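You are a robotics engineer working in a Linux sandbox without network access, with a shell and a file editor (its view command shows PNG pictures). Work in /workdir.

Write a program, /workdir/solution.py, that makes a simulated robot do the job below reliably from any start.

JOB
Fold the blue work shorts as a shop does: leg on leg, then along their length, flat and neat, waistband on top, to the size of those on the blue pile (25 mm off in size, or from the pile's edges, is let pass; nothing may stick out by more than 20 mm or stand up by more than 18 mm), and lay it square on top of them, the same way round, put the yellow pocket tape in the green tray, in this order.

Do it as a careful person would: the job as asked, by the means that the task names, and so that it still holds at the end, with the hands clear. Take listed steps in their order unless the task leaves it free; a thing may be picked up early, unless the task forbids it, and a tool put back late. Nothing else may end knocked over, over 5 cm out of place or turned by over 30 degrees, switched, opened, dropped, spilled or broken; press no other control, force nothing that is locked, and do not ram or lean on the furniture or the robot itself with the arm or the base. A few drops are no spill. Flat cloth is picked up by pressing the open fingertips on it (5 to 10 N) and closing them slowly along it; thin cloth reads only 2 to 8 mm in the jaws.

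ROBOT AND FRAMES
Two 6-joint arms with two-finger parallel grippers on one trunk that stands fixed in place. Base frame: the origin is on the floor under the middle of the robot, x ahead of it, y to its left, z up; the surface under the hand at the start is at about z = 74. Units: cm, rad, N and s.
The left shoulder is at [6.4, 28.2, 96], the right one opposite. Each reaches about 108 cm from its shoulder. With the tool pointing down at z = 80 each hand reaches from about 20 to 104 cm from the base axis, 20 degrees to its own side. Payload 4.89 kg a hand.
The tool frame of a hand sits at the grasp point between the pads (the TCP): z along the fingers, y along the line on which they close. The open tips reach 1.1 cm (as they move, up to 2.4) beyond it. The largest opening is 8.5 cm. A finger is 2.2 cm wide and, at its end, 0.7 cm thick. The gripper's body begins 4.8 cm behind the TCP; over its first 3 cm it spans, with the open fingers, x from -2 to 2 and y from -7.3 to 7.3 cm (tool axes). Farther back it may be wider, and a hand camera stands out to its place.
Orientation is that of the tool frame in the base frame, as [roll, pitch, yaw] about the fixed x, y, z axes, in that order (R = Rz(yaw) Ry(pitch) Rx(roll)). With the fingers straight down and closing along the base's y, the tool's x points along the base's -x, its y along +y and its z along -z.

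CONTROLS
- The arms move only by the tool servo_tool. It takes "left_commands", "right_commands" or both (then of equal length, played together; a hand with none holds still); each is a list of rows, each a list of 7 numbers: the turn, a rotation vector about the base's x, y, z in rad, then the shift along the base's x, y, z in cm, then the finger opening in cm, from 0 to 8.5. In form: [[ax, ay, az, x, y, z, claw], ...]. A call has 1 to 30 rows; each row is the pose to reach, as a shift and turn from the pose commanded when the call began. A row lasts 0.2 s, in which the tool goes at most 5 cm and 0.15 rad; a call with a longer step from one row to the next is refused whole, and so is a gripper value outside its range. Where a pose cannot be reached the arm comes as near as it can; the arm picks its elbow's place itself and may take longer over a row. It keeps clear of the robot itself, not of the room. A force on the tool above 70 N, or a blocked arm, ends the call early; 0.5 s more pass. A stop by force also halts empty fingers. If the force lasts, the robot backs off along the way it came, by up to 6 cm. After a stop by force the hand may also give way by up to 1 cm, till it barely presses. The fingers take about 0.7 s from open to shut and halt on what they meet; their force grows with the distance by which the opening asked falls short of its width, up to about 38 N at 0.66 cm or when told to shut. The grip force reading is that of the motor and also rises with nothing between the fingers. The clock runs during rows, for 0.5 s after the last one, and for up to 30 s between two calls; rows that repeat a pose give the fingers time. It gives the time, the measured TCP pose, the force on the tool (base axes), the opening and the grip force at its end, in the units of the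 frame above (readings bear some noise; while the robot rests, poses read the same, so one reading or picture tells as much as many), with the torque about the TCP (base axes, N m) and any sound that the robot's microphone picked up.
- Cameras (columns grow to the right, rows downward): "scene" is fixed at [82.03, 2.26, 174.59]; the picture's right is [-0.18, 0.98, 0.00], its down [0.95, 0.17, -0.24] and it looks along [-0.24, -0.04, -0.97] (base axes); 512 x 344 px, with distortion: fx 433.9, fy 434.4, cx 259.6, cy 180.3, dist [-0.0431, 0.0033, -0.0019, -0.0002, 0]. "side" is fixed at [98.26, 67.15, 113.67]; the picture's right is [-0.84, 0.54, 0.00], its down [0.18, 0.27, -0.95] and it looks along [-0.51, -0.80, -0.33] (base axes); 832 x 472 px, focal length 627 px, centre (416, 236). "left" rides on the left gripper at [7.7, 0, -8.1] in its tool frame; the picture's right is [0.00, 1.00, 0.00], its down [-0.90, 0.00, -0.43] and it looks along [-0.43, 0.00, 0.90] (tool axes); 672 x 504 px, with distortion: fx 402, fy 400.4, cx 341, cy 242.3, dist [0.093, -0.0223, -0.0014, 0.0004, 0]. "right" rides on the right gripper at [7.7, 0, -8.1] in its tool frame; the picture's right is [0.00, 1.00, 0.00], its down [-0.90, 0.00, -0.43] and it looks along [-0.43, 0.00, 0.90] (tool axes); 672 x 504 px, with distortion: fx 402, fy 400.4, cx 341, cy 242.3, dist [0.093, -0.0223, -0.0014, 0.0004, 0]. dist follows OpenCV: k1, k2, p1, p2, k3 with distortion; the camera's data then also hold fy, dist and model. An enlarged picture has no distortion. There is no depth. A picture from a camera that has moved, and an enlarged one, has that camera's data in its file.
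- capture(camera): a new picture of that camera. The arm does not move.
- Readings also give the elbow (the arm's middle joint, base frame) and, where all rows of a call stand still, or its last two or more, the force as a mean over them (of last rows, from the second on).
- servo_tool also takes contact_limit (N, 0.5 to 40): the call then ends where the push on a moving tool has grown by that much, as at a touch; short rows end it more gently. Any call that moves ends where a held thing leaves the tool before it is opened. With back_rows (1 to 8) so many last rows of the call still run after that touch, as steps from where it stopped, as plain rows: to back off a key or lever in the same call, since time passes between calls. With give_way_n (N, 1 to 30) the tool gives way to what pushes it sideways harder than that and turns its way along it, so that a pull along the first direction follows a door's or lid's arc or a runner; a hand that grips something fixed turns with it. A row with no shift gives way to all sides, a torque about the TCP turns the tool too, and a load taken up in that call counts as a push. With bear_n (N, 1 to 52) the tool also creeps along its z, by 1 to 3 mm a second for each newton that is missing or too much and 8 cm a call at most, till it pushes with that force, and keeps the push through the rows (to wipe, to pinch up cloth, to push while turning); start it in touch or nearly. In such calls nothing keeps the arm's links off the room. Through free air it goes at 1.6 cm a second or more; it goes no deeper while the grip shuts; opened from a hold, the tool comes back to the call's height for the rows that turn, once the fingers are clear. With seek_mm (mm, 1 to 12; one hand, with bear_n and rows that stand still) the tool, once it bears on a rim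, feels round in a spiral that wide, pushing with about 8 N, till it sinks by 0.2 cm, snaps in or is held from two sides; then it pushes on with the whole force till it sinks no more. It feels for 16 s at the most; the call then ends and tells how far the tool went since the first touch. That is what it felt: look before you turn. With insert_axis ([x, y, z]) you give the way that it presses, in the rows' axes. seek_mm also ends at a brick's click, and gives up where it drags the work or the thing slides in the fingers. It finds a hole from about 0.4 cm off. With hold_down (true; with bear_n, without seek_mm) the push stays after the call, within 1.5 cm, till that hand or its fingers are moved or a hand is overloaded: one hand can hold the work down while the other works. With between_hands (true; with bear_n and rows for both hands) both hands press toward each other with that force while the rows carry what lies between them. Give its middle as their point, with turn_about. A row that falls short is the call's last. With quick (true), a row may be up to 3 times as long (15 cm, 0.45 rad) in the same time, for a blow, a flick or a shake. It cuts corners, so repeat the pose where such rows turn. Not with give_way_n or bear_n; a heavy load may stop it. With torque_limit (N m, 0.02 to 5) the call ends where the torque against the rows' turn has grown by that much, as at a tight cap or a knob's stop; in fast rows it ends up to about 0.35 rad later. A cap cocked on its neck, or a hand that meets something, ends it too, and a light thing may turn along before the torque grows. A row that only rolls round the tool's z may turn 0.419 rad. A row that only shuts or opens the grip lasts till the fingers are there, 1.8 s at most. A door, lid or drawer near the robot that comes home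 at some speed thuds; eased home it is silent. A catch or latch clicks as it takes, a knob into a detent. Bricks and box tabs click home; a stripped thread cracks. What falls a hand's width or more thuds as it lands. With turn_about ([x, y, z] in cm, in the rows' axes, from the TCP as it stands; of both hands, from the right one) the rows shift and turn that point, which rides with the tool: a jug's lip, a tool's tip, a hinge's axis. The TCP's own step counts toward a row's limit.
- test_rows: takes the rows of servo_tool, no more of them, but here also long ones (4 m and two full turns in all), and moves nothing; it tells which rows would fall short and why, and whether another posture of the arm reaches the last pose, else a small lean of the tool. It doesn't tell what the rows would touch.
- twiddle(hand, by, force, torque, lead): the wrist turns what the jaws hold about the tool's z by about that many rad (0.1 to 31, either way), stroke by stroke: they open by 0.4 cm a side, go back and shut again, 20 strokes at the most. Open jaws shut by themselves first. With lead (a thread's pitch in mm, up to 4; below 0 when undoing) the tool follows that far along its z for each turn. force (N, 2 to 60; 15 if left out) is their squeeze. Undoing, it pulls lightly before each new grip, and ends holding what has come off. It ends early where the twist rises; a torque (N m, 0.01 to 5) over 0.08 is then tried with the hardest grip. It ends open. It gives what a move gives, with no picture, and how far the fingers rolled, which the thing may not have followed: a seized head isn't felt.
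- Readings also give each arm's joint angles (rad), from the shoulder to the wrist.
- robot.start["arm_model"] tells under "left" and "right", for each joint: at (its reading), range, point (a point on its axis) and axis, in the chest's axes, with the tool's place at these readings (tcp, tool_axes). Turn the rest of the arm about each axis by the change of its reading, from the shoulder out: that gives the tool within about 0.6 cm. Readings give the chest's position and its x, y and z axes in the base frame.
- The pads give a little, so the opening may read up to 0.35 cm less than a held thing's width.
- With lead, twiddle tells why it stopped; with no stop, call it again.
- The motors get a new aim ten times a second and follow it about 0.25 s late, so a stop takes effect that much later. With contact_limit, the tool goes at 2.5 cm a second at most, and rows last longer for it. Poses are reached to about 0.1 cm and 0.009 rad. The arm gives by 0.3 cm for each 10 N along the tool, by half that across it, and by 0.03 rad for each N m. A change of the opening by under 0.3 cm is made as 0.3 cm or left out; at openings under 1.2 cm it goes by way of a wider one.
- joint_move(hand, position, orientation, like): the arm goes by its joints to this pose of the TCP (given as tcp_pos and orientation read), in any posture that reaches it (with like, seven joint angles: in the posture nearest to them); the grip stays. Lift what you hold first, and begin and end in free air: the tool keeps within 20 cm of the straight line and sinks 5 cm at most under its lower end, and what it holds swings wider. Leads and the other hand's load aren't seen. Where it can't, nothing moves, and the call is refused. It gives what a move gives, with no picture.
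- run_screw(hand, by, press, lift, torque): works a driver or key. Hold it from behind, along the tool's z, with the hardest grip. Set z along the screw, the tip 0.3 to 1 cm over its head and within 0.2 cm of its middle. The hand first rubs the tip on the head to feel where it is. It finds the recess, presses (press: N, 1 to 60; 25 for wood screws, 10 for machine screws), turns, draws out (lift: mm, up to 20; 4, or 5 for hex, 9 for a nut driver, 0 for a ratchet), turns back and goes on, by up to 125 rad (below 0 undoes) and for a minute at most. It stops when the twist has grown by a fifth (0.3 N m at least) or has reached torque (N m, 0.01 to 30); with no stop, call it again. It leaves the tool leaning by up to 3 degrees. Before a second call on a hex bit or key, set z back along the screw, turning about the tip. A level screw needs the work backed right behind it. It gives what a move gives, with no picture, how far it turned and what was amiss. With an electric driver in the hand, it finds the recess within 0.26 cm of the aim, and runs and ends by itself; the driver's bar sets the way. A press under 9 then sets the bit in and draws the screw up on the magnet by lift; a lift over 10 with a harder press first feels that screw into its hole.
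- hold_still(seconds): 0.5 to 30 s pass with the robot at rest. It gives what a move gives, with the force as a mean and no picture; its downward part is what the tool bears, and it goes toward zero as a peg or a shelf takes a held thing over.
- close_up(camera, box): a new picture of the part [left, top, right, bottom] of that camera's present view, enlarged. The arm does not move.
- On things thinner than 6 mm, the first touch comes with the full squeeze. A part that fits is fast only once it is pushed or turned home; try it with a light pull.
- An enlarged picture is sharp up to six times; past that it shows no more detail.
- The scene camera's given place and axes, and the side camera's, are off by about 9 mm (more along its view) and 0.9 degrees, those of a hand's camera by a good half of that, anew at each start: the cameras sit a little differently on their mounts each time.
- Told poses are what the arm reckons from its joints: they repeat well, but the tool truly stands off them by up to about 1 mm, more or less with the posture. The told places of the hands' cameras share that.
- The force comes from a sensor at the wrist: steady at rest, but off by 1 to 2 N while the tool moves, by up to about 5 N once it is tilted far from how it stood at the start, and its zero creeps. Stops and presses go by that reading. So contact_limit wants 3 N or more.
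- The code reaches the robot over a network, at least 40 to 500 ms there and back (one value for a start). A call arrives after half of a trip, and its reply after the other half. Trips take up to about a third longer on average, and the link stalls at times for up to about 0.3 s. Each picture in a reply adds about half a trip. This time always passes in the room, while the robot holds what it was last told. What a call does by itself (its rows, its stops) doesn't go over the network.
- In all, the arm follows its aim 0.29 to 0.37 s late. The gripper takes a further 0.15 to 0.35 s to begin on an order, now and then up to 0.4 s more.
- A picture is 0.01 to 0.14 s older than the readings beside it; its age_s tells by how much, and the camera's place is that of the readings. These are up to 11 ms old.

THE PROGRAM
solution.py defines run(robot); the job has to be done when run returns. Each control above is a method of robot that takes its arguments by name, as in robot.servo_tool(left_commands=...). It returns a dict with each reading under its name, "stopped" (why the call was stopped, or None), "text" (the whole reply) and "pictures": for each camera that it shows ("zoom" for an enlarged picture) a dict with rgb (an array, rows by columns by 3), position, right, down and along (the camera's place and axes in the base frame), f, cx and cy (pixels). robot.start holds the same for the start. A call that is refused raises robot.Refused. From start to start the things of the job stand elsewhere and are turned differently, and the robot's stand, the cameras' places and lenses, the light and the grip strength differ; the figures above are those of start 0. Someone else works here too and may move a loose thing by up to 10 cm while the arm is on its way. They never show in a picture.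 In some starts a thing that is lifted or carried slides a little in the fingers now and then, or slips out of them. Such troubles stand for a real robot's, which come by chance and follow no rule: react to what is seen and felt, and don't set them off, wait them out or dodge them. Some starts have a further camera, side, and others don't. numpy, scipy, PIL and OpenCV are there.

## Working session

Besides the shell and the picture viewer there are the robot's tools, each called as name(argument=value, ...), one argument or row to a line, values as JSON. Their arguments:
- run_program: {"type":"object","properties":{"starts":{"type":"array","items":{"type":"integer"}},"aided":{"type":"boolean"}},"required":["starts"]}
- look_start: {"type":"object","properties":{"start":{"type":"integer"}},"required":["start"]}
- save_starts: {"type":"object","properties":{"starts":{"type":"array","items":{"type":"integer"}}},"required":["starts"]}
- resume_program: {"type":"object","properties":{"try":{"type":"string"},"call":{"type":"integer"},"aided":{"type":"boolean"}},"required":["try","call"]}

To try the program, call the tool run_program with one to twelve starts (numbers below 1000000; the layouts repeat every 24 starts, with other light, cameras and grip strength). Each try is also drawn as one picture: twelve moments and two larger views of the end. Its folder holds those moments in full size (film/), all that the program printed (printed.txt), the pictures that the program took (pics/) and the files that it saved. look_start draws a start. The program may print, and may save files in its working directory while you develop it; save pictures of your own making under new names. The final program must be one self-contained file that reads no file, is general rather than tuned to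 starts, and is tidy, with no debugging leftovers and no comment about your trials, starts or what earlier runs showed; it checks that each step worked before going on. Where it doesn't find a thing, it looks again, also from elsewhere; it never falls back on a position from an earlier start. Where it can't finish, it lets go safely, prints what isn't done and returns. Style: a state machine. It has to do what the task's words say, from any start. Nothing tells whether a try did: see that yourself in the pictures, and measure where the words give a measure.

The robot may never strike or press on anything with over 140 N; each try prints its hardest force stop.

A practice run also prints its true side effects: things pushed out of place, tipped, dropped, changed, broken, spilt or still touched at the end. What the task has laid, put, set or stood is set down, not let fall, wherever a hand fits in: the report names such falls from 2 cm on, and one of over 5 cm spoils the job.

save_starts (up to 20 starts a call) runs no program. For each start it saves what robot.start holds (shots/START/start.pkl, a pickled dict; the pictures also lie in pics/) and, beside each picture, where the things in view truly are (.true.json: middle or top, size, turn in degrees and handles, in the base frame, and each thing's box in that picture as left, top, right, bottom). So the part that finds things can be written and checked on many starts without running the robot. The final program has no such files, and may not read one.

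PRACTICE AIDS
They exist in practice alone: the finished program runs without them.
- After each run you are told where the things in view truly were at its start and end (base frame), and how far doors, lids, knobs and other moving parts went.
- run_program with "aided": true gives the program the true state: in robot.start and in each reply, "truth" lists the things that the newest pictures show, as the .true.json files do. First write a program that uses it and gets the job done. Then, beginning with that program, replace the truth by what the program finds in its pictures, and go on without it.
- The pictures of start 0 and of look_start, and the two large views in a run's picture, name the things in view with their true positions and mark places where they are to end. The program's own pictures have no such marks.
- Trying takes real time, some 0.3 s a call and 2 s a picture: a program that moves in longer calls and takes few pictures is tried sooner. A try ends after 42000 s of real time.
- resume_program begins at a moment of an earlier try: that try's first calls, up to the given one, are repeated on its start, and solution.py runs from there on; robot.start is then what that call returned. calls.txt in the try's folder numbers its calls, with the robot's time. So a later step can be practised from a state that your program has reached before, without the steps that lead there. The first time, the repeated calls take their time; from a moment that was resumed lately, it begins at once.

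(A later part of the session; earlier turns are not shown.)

```bash
cd /workdir/runs; grep -h "^area\|^lacks\|^doubled\|^on pile\|^truth" 017_start{96,99,107,109,101}/log.txt | cut -c1-330; cat 017_start*/printed.txt
```

```text
area 528.125 seam None lay None
area 1507.3125 seam (array([88.2,  6.3]), -13.572500672001105, array([59.5, 13.2]), 29.500000000000004, [[-6.6, -3.3, 3.1], [-7.8, -0.4, 2.9]], 'band', 3.2500000000000115) lay (array([55.,  8.]), 0.0, [array([55. , 31.2]), array([ 55. , -15.3])], 4.766005516052246)
area 1528.375 seam (array([98.2, 10.6]), 14.036243467926482, array([61. ,  1.3]), 38.300000000000004, [[-10.9, -9.4, -8.6], [-10.9, -13.7, -12.5]], 'band', 5.3) lay (array([55., 16.]), 0.0, [array([55. , 39.8]), array([55. , -7.6])], -0.7822760343551636)
area 1647.0 seam (array([93.7, 14.8]), -1.3344404676451755, array([65.9, 15.4]), 27.799999999999994, [[-1.0, -0.7, -0.3], [0.3, 0.2, 1.2]], 'band', 4.000000000000005) lay (array([55., 16.]), 0.0, [array([55., 45.]), array([ 55., -13.])], 10.020590782165527)
area 1724.8125 seam (array([93.9, 12. ]), -3.09220998139498, array([65.3, 13.5]), 28.599999999999998, [[-0.6, -0.1, 0.6], [-1.1, 0.1, 1.6]], 'band', 4.3750000000000036) lay (array([55., 16.]), 0.0, [array([55., 45.]), array([ 55.1, -13. ])], 9.660772323608398)
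doubled [99. 30.] 5.0 C [-1.9, 1.0, 74.5] W [-3.0, 18.5, 76.5] [-2.4, 18.5, 74.6] H [-47.8, 28.2, 75.5] [-47.2, 24.6, 76.0] top 77.9 box [[-47.1, 2.6], [-49.0, 27.8], [-2.6, 19.0], [-1.9, 1.0]] twist {'left': -7.105427357601002e-15, 'right': -1.7763568394002505e-15}
doubled [97.3 29.9] 3.6754126702168275 C [-0.2, 1.0, 74.4] W [-0.9, 18.4, 76.6] [-0.3, 18.5, 74.6] H [-45.5, 29.3, 75.5] [-44.9, 25.6, 76.0] top 77.9 box [[-45.3, 3.7], [-46.7, 28.9], [-0.4, 19.1], [-0.2, 1.0]] twist {'left': -7.105427357601002e-15, 'right': -1.7763568394002505e-15}
lacks 1.0341781377792358 beyond (0.699999988079071, array([56., 24.])) pile [ 69.9 -18.4] 4.810719602250202
on pile C [33.0, 0.4, 75.6] W [32.9, 17.6, 77.3] [34.1, 17.5, 74.9] H [26.1, 28.3, 76.3] [24.4, 25.3, 75.2] top 82.6 box [[7.1, 1.7], [8.3, 26.3], [27.5, 28.1], [33.0, 0.4]]
on pile C [27.3, 0.8, 78.1] W [26.2, 18.2, 80.3] [28.4, 18.4, 78.1] H [19.6, 28.8, 78.6] [20.6, 26.7, 77.3] top 80.7 box [[-0.0, 1.1], [0.8, 26.2], [20.8, 28.6], [27.3, 0.8]]
truth [{'name': 'blue work shorts', 'centre': [83.6, -30.7, 78.2], 'corners': [[70.0, -19.5, 78.3], [72.9, -44.5, 79.7], [93.0, -45.2, 79.4], [97.2, -16.9, 78.1]], 'top_z': 80.7, 'own_corners': [[91.9, -45.5, 78.6], [92.7, -43.3, 77.3], [97.5, -34.4, 80.3], [99.8, -34.4, 78.1]], 'lies_open': 0.3, 'neck': [97.2, -16.9, 78.1]}, {'
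area 537.0625 seam None lay None
area 1478.3125 seam (array([85.1, 14.3]), -3.99432426850911, array([56.3, 16.4]), 28.900000000000002, [[-7.6, -3.5, 3.2], [-10.9, 0.6, 4.6]], 'band', 5.3) lay (array([51.,  8.]), 0.0, [array([51. , 33.4]), array([ 51. , -17.3])], 5.546294212341309)
area 1736.5625 seam (array([86.7, 14.6]), 2.4410796549080285, array([57.5, 13.3]), 29.200000000000006, [[-0.2, 1.1, 2.0], [-1.0, 0.7, 1.9]], 'band', 5.000000000000006) lay (array([49., 12.]), 0.0, [array([49.1, 41.1]), array([ 49., -17.])], 8.368185043334961)
doubled [95. 28.] 5.0 C [-1.2, 0.9, 74.5] W [-1.4, 17.7, 77.1] [-1.5, 18.4, 74.7] H [-47.6, 29.3, 74.1] [-47.7, 30.8, 76.6] top 78.4 box [[-46.2, 4.7], [-47.3, 31.2], [-1.8, 18.9], [-1.3, 0.1]] twist {'left': 3.9968028886505635e-15, 'right': 4.440892098500626e-16}
doubled [94.  27.9] 5.311385507919953 C [-0.2, 0.9, 74.5] W [-0.4, 17.7, 77.1] [-0.6, 18.4, 74.7] H [-46.8, 29.0, 74.1] [-46.8, 30.5, 76.6] top 78.4 box [[-45.2, 4.4], [-46.5, 30.9], [-0.9, 18.9], [-0.3, 0.1]] twist {'left': 3.9968028886505635e-15, 'right': 4.440892098500626e-16}
lacks 1.6808485984802246 beyond (2.098449945449829, array([65., -5.])) pile [ 72. -19.] 0.04809498750171315
on pile C [32.9, 0.4, 75.4] W [33.7, 17.2, 76.8] [33.2, 17.4, 74.6] H [27.6, 27.7, 75.4] [22.5, 29.1, 74.1] top 82.3 box [[7.7, 1.3], [9.7, 29.8], [27.6, 27.7], [33.1, 0.1]]
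on pile C [26.9, 1.0, 78.0] W [26.7, 18.0, 80.2] [27.3, 18.3, 78.2] H [21.2, 28.5, 79.4] [19.4, 30.9, 78.4] top 81.4 box [[0.2, 1.0], [0.3, 28.2], [19.4, 30.9], [26.8, 0.6]]
truth [{'name': 'blue work shorts', 'centre': [84.2, -33.0, 78.2], 'corners': [[72.2, -20.0, 78.7], [72.3, -47.2, 79.3], [91.4, -49.9, 78.4], [98.8, -19.6, 78.8]], 'top_z': 81.4, 'own_corners': [[93.2, -47.5, 79.4], [91.4, -49.9, 78.4], [98.7, -37.0, 80.2], [99.3, -37.3, 78.2]], 'lies_open': 0.31, 'neck': [98.9, -20.0, 78.0]}, {
area 514.625 seam None lay None
area 1535.75 seam (array([81. ,  4.1]), 0.3917803386164209, array([51.8,  3.9]), 29.2, [[-8.8, -1.2, 4.5], [-1.4, -0.3, 1.6]], 'band', 4.749999999999997) lay (array([47.,  2.]), -0.5, [array([47.1, 22.1]), array([ 46.9, -18.1])], 4.835936546325684)
area 1513.8125 seam (array([75.1,  2.9]), -9.927481306971469, array([47. ,  7.8]), 28.499999999999996, [[-0.3, 0.0, 0.8], [0.3, 0.4, 4.1]], 'band', 5.749999999999995) lay (array([43., 10.]), -0.5, [array([43.3, 38.5]), array([ 42.7, -18.5])], 4.226778984069824)
doubled [89. 24.] 5.0 C [-16.2, 22.5, 74.1] W [-11.1, 18.5, 74.1] [-15.8, 13.8, 75.7] H [-43.7, 24.8, 75.4] [-50.3, 26.8, 75.9] top 79.2 box [[-47.9, 5.1], [-50.2, 27.5], [-11.1, 18.5], [-4.1, 1.6]] twist {'left': -5.329070518200751e-15, 'right': 1.7763568394002505e-15}
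doubled [84.4 16.6] -18.778857644220444 C [-3.8, 18.6, 74.1] W [-0.6, 12.9, 74.1] [-6.9, 10.5, 75.7] H [-28.0, 31.8, 75.4] [-33.2, 36.3, 75.9] top 79.2 box [[-39.8, 15.5], [-32.8, 36.9], [-0.6, 12.9], [-1.1, -5.5]] twist {'left': -5.329070518200751e-15, 'right': 1.7763568394002505e-15}
lacks 9.314504623413086 beyond (8.74224853515625, array([47. , -8.8])) pile [ 50.7 -28.3] 4.4316011610877695
area 1013.9375 seam (array([75.1,  2.9]), -9.927481306971469, array([47. ,  7.8]), 28.499999999999996, [[-0.2, -6.1, -11.9], [-10.9, -12.2, -10.2]], 'band', 5.3) lay None
area 1646.5625 seam (array([80. , 11.2]), 1.6548200291477815, array([50.6, 10.3]), 29.400000000000002, [[-0.3, -0.5, 0.6], [-2.6, -1.3, 1.0]], 'band', 4.125) lay (array([43., 10.]), -0.5, [array([43.3, 39. ]), array([ 42.7, -19. ])], 7.370285511016846)
area 1673.5 seam (array([78.1, 13. ]), 4.5796493825913185, array([49. , 10.6]), 29.200000000000003, [[-0.2, -0.1, 1.0], [-2.4, -0.7, 1.3]], 'band', 4.249999999999991) lay (array([43., 10.]), -0.5, [array([43.3, 39. ]), array([ 42.7, -19. ])], 5.4774885177612305)
doubled [89. 24.] 5.0 C [-1.9, 1.4, 75.2] W [-2.6, 19.4, 74.8] [-2.5, 16.6, 76.5] H [-45.4, 28.9, 78.0] [-46.1, 25.9, 76.2] top 78.7 box [[-47.7, 6.1], [-46.3, 29.8], [-2.6, 19.4], [-1.6, 0.4]] twist {'left': -6.217248937900877e-15, 'right': 8.881784197001252e-16}
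doubled [87.4 23.6] 4.711257312657074 C [-0.3, 1.2, 75.2] W [-0.9, 19.2, 74.8] [-0.7, 16.4, 76.5] H [-43.6, 28.9, 78.0] [-44.4, 25.9, 76.2] top 78.7 box [[-46.0, 6.1], [-44.5, 29.8], [-0.9, 19.2], [0.0, 0.1]] twist {'left': -6.217248937900877e-15, 'right': 8.881784197001252e-16}
lacks 1.6363486051559448 beyond (2.049224853515625, array([53.8, -9.8])) pile [ 50.7 -28.4] 4.505961927897999
on pile C [31.0, 2.1, 74.3] W [28.3, 16.5, 74.1] [33.7, 16.0, 77.1] H [22.9, 27.5, 75.7] [27.2, 26.0, 74.1] top 82.3 box [[8.1, 0.5], [9.5, 28.1], [28.0, 26.9], [31.9, 0.3]]
on pile C [27.6, 1.2, 78.3] W [27.8, 18.9, 77.7] [27.2, 16.8, 80.1] H [17.4, 28.6, 77.4] [22.3, 28.4, 77.6] top 80.8 box [[1.5, 0.4], [0.7, 26.8], [22.5, 28.6], [27.4, 0.4]]
truth [{'name': 'blue work shorts', 'centre': [64.7, -41.0, 78.3], 'corners': [[52.2, -28.5, 78.7], [53.5, -55.0, 79.4], [75.4, -55.1, 79.0], [78.0, -26.6, 78.6]], 'top_z': 80.8, 'own_corners': [[70.3, -55.5, 77.4], [75.1, -54.9, 77.6], [79.9, -45.0, 77.7], [79.1, -43.0, 80.1]], 'lies_open': 0.31, 'neck': [78.3, -27.4, 78.3]}, {
area 544.0625 seam None lay None
area 1532.0 seam (array([86.1,  5.4]), -6.624690129950967, array([53.7,  9.1]), 32.60000000000001, [[-10.9, -4.5, 4.3], [-10.9, -2.8, 0.6]], 'band', 5.2500000000000036) lay (array([51.,  8.]), 0.0, [array([51.1, 27.6]), array([ 51.1, -11.5])], 2.9130797386169434)
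area 1430.75 seam (array([90. ,  1.4]), 0.0, array([51.8,  1.4]), 38.2, [[-10.9, -7.0, -8.7], [-10.9, -13.3, -11.7]], 'band', 5.3) lay (array([51., 12.]), 0.0, [array([51. , 39.8]), array([ 51. , -15.9])], -2.2851357460021973)
area 1536.0 seam (array([85.1, 17.3]), 5.454331479761964, array([57.6, 14.7]), 27.70000000000001, [[-9.9, -3.5, -4.3], [-1.5, 1.0, 1.9]], 'band', 4.874999999999989) lay (array([51., 12.]), 0.0, [array([51., 41.]), array([ 51.1, -17. ])], 6.34650182723999)
area 1621.0 seam (array([81.9,  2.3]), -15.08551281219972, array([55.3,  9.5]), 27.499999999999996, [[0.1, 1.0, 1.5], [0.5, 6.3, 5.0]], 'band', 3.7499999999999885) lay (array([51., 12.]), 0.0, [array([51., 41.]), array([ 51. , -16.9])], 4.314998149871826)
area 1698.75 seam (array([85.9,  9.4]), -5.652524080763113, array([57.8, 12.2]), 28.2, [[0.2, 0.6, 1.4], [0.3, 0.4, 1.1]], 'band', 3.7499999999999947) lay (array([49., 12.]), 0.0, [array([49.1, 41. ]), array([ 49., -17.])], 8.348270416259766)
area 1694.6875 seam (array([88.9,  8.9]), -4.756463377345182, array([60.5, 11.2]), 28.499999999999993, [[0.6, 0.7, 1.2], [0.1, 0.1, 0.4]], 'band', 4.000000000000002) lay (array([49., 12.]), 0.0, [array([49., 41.]), array([ 49., -17.])], 10.969225883483887)
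doubled [95. 28.] 5.0 C [-2.0, 0.5, 75.9] W [-1.9, 17.9, 74.1] [-3.4, 18.9, 76.0] H [-48.8, 26.8, 76.2] [-44.4, 30.2, 75.2] top 77.2 box [[-47.5, 4.3], [-48.2, 28.3], [-1.9, 17.9], [-2.0, 0.5]] twist {'left': 0.0, 'right': 3.552713678800501e-15}
doubled [93.8 27.6] 3.3584956651026125 C [-0.7, 0.3, 75.9] W [-0.1, 17.6, 74.1] [-1.6, 18.7, 76.0] H [-46.8, 27.9, 76.2] [-42.3, 31.2, 75.2] top 77.2 box [[-46.1, 5.3], [-46.1, 29.4], [-0.1, 17.6], [-0.7, 0.3]] twist {'left': 0.0, 'right': 3.552713678800501e-15}
lacks 1.531861662864685 beyond (2.196899890899658, array([53.2, -6.2])) pile [ 73.7 -17.9] -9.017253978201097
on pile C [32.7, 0.3, 77.8] W [33.5, 16.2, 74.1] [32.3, 18.2, 76.1] H [22.1, 26.6, 77.3] [21.9, 29.2, 78.4] top 82.8 box [[9.5, 29.4], [23.3, 28.6], [32.7, 0.3], [7.9, 1.1]]
on pile C [26.5, 1.4, 80.7] W [28.6, 17.3, 77.6] [25.9, 19.0, 79.1] H [19.2, 27.3, 77.4] [17.2, 30.0, 79.1] top 80.9 box [[0.5, 27.8], [19.9, 28.3], [27.1, 1.0], [0.8, 1.0]]
truth [{'name': 'blue work shorts', 'centre': [83.8, -33.3, 78.2], 'corners': [[69.8, -45.4, 78.6], [88.9, -48.9, 77.5], [100.3, -23.1, 79.0], [74.3, -19.0, 78.6]], 'top_z': 80.9, 'own_corners': [[88.4, -47.8, 77.4], [86.0, -50.2, 79.1], [99.2, -39.4, 77.6], [96.3, -40.7, 79.1]], 'lies_open': 0.3, 'neck': [99.7, -23.4, 80.7]}, {
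area 547.6875 seam None lay None
area 1455.625 seam (array([91.2,  8.5]), -7.481934508951136, array([64.8, 12. ]), 26.599999999999998, [[-10.9, 2.0, 5.2], [-0.8, 1.7, 4.4]], 'band', 3.874999999999995) lay (array([61., 10.]), -0.5, [array([61.3, 30. ]), array([ 60.9, -10. ])], 3.881319522857666)
area 1446.25 seam (array([100.7,  -4.5]), 0.0, array([62.5, -4.5]), 38.2, [[-10.9, -2.1, 0.5], [-10.9, -14.8, -15.3]], 'band', 5.3) lay (array([61., 14.]), -0.5, [array([61.3, 42.7]), array([ 60.8, -14.6])], 0.2727929353713989)
area 1734.1875 seam (array([101.3,  17.6]), 3.512039845822361, array([72.7, 15.9]), 28.700000000000003, [[-0.4, -0.5, -0.2], [-0.2, 1.2, 2.1]], 'band', 5.499999999999994) lay (array([61., 14.]), -0.5, [array([61.3, 43. ]), array([ 60.8, -15. ])], 11.097204208374023)
doubled [105.  24.] 0.0 C [-18.9, 18.0, 75.0] W [-11.3, 18.8, 74.1] [-14.3, 16.7, 75.0] H [-46.7, 17.4, 74.1] [-51.6, 22.0, 70.2] top 79.4 box [[-51.6, 22.0], [-11.9, 19.4], [-4.3, 1.6], [-46.6, -1.9]] twist {'left': -9.325873406851315e-15, 'right': -2.220446049250313e-15}
doubled [100.6  19.6] -19.73790538690159 C [-9.1, 17.7, 75.0] W [-1.7, 15.9, 74.1] [-5.2, 14.9, 75.0] H [-35.5, 26.5, 74.1] [-38.5, 32.5, 70.1] top 79.1 box [[-38.5, 32.5], [-2.5, 17.4], [-1.0, -2.4], [-42.0, 8.3]] twist {'left': -9.325873406851315e-15, 'right': -2.220446049250313e-15}
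lacks 5.319303512573242 beyond (4.6968994140625, array([60. , -0.5])) pile [ 75.2 -17.6] 5.980576661270447
area 979.1875 seam (array([101.3,  17.6]), 3.512039845822361, array([72.7, 15.9]), 28.700000000000003, [[-10.9, -14.8, -16.1], [-10.9, -8.7, -8.2]], 'band', 5.3) lay None
area 1177.5625 seam (array([80.6, 10. ]), -4.161438753757079, array([58.3, 11.7]), 22.399999999999995, [[-10.9, 3.8, -0.9], [5.5, 0.3, -15.2]], 'band', 5.3) lay (array([61., 14.]), -0.5, [array([61.2, 31.8]), array([61. , -3.6])], -2.004926919937134)
area 1336.625 seam (array([95.4, 12.4]), -45.151645980402265, array([78.7, 29.2]), 23.700000000000003, [[-10.9, -14.8, -17.0], [8.7, 11.2, 7.4]], 'band', 5.3) lay (array([61., 14.]), -0.5, [array([61.2, 36.9]), array([60.9, -8.9])], -3.2440667152404785)
LAY_DOUBLED: stopped in row 22 (right hand): the force on the tool passed its limit at 70 N (the readings are from after the stop); the commanded pose is now the measured one
doubled INSPECT C [-9.1, 17.7, 75.0] W [-1.7, 15.9, 74.1] [-5.2, 14.9, 75.0] H [-35.5, 26.5, 74.1] [-38.5, 32.5, 70.1] top 79.1 box [[-3
time cap
Not done: fold the shorts and lay them on the pile
Not done: put the tape in the tray
SURVEY CALIBRATE PARK_TAPE PARK_TAPE PARK_TAPE INSPECT LIFT_HEAP TAKE_TAIL SPREAD INSPECT LIFT_HEAP TAKE_TAIL SPREAD INSPECT REGRIP SPREAD INSPECT LEG_ON_LEG LAY_DOUBLED LAY_DOUBLED CHECK_LEGS INSPECT LIFT_HEAP TAKE_TAIL SPREAD INSPECT REGRIP SPREAD INSPECT REGRIP SPREAD INSPECT t 300
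CALIBRATE: an arm fell short
CALIBRATE: an arm fell short
CALIBRATE: an arm fell short
CALIBRATE: an arm fell short
CALIBRATE: an arm fell short
CALIBRATE: an arm fell short
CALIBRATE: an arm fell short
Not done: fold the shorts and lay them on the pile
Not done: put the tape in the tray
SURVEY CALIBRATE CALIBRATE CALIBRATE CALIBRATE CALIBRATE CALIBRATE CALIBRATE t 46
doubled INSPECT C [-3.8, 18.6, 74.1] W [-0.6, 12.9, 74.1] [-6.9, 10.5, 75.7] H [-28.0, 31.8, 75.4] [-33.2, 36.3, 75.9] top 79.2 box [[-3
doubled FOLD C [-0.3, 1.2, 75.2] W [-0.9, 19.2, 74.8] [-0.7, 16.4, 76.5] H [-43.6, 28.9, 78.0] [-44.4, 25.9, 76.2] top 78.7 box [[-46
FLING 1 STACK C [31.0, 2.1, 74.3] W [28.3, 16.5, 74.1] [33.7, 16.0, 77.1] H [22.9, 27.5, 75.7] [27.2, 26.0, 74.1] top 82.3 box [[8.1, 
STACK 1 CHECK_STACK C [27.6, 1.2, 78.3] W [27.8, 18.9, 77.7] [27.2, 16.8, 80.1] H [17.4, 28.6, 77.4] [22.3, 28.4, 77.6] top 80.8 box [[1.5, 
CHECK_STACK: an arm fell short
SURVEY CALIBRATE PARK_TAPE PARK_TAPE INSPECT LIFT_HEAP TAKE_TAIL SPREAD INSPECT LIFT_HEAP TAKE_TAIL SPREAD INSPECT LEG_ON_LEG LAY_DOUBLED CHECK_LEGS INSPECT LIFT_HEAP TAKE_TAIL SPREAD INSPECT REGRIP SPREAD INSPECT LEG_ON_LEG LAY_DOUBLED CHECK_LEGS FOLD FLING STACK CHECK_STACK CHECK_STACK STOW_TAPE CHECK_TAPE t 340
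doubled FOLD C [-0.7, 0.3, 75.9] W [-0.1, 17.6, 74.1] [-1.6, 18.7, 76.0] H [-46.8, 27.9, 76.2] [-42.3, 31.2, 75.2] top 77.2 box [[-46
FLING 1 STACK C [32.7, 0.3, 77.8] W [33.5, 16.2, 74.1] [32.3, 18.2, 76.1] H [22.1, 26.6, 77.3] [21.9, 29.2, 78.4] top 82.8 box [[9.5, 
STACK 1 CHECK_STACK C [26.5, 1.4, 80.7] W [28.6, 17.3, 77.6] [25.9, 19.0, 79.1] H [19.2, 27.3, 77.4] [17.2, 30.0, 79.1] top 80.9 box [[0.5, 
SURVEY CALIBRATE PARK_TAPE PARK_TAPE INSPECT LIFT_HEAP TAKE_TAIL SPREAD INSPECT REGRIP SPREAD INSPECT REGRIP SPREAD INSPECT REGRIP LIFT_HEAP TAKE_TAIL SPREAD INSPECT REGRIP SPREAD INSPECT REGRIP SPREAD INSPECT LEG_ON_LEG LAY_DOUBLED CHECK_LEGS FOLD FLING STACK CHECK_STACK STOW_TAPE CHECK_TAPE t 301
CHECK_LEGS: an arm fell short
doubled FOLD C [-0.2, 1.0, 74.4] W [-0.9, 18.4, 76.6] [-0.3, 18.5, 74.6] H [-45.5, 29.3, 75.5] [-44.9, 25.6, 76.0] top 77.9 box [[-45
FLING 1 STACK C [33.0, 0.4, 75.6] W [32.9, 17.6, 77.3] [34.1, 17.5, 74.9] H [26.1, 28.3, 76.3] [24.4, 25.3, 75.2] top 82.6 box [[7.1, 
STACK 1 CHECK_STACK C [27.3, 0.8, 78.1] W [26.2, 18.2, 80.3] [28.4, 18.4, 78.1] H [19.6, 28.8, 78.6] [20.6, 26.7, 77.3] top 80.7 box [[-0.0,
SURVEY CALIBRATE PARK_TAPE PARK_TAPE PARK_TAPE INSPECT LIFT_HEAP TAKE_TAIL SPREAD INSPECT LIFT_HEAP TAKE_TAIL SPREAD INSPECT REGRIP SPREAD INSPECT REGRIP SPREAD INSPECT LEG_ON_LEG LAY_DOUBLED CHECK_LEGS CHECK_LEGS FOLD FLING STACK CHECK_STACK STOW_TAPE CHECK_TAPE t 294
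CHECK_LEGS: an arm fell short
doubled FOLD C [-0.2, 0.9, 74.5] W [-0.4, 17.7, 77.1] [-0.6, 18.4, 74.7] H [-46.8, 29.0, 74.1] [-46.8, 30.5, 76.6] top 78.4 box [[-45
FLING 1 STACK C [32.9, 0.4, 75.4] W [33.7, 17.2, 76.8] [33.2, 17.4, 74.6] H [27.6, 27.7, 75.4] [22.5, 29.1, 74.1] top 82.3 box [[7.7, 
STACK 1 CHECK_STACK C [26.9, 1.0, 78.0] W [26.7, 18.0, 80.2] [27.3, 18.3, 78.2] H [21.2, 28.5, 79.4] [19.4, 30.9, 78.4] top 81.4 box [[0.2, 
SURVEY CALIBRATE PARK_TAPE PARK_TAPE PARK_TAPE INSPECT LIFT_HEAP TAKE_TAIL SPREAD INSPECT REGRIP SPREAD INSPECT LEG_ON_LEG LAY_DOUBLED CHECK_LEGS CHECK_LEGS FOLD FLING STACK CHECK_STACK STOW_TAPE CHECK_TAPE t 218
```

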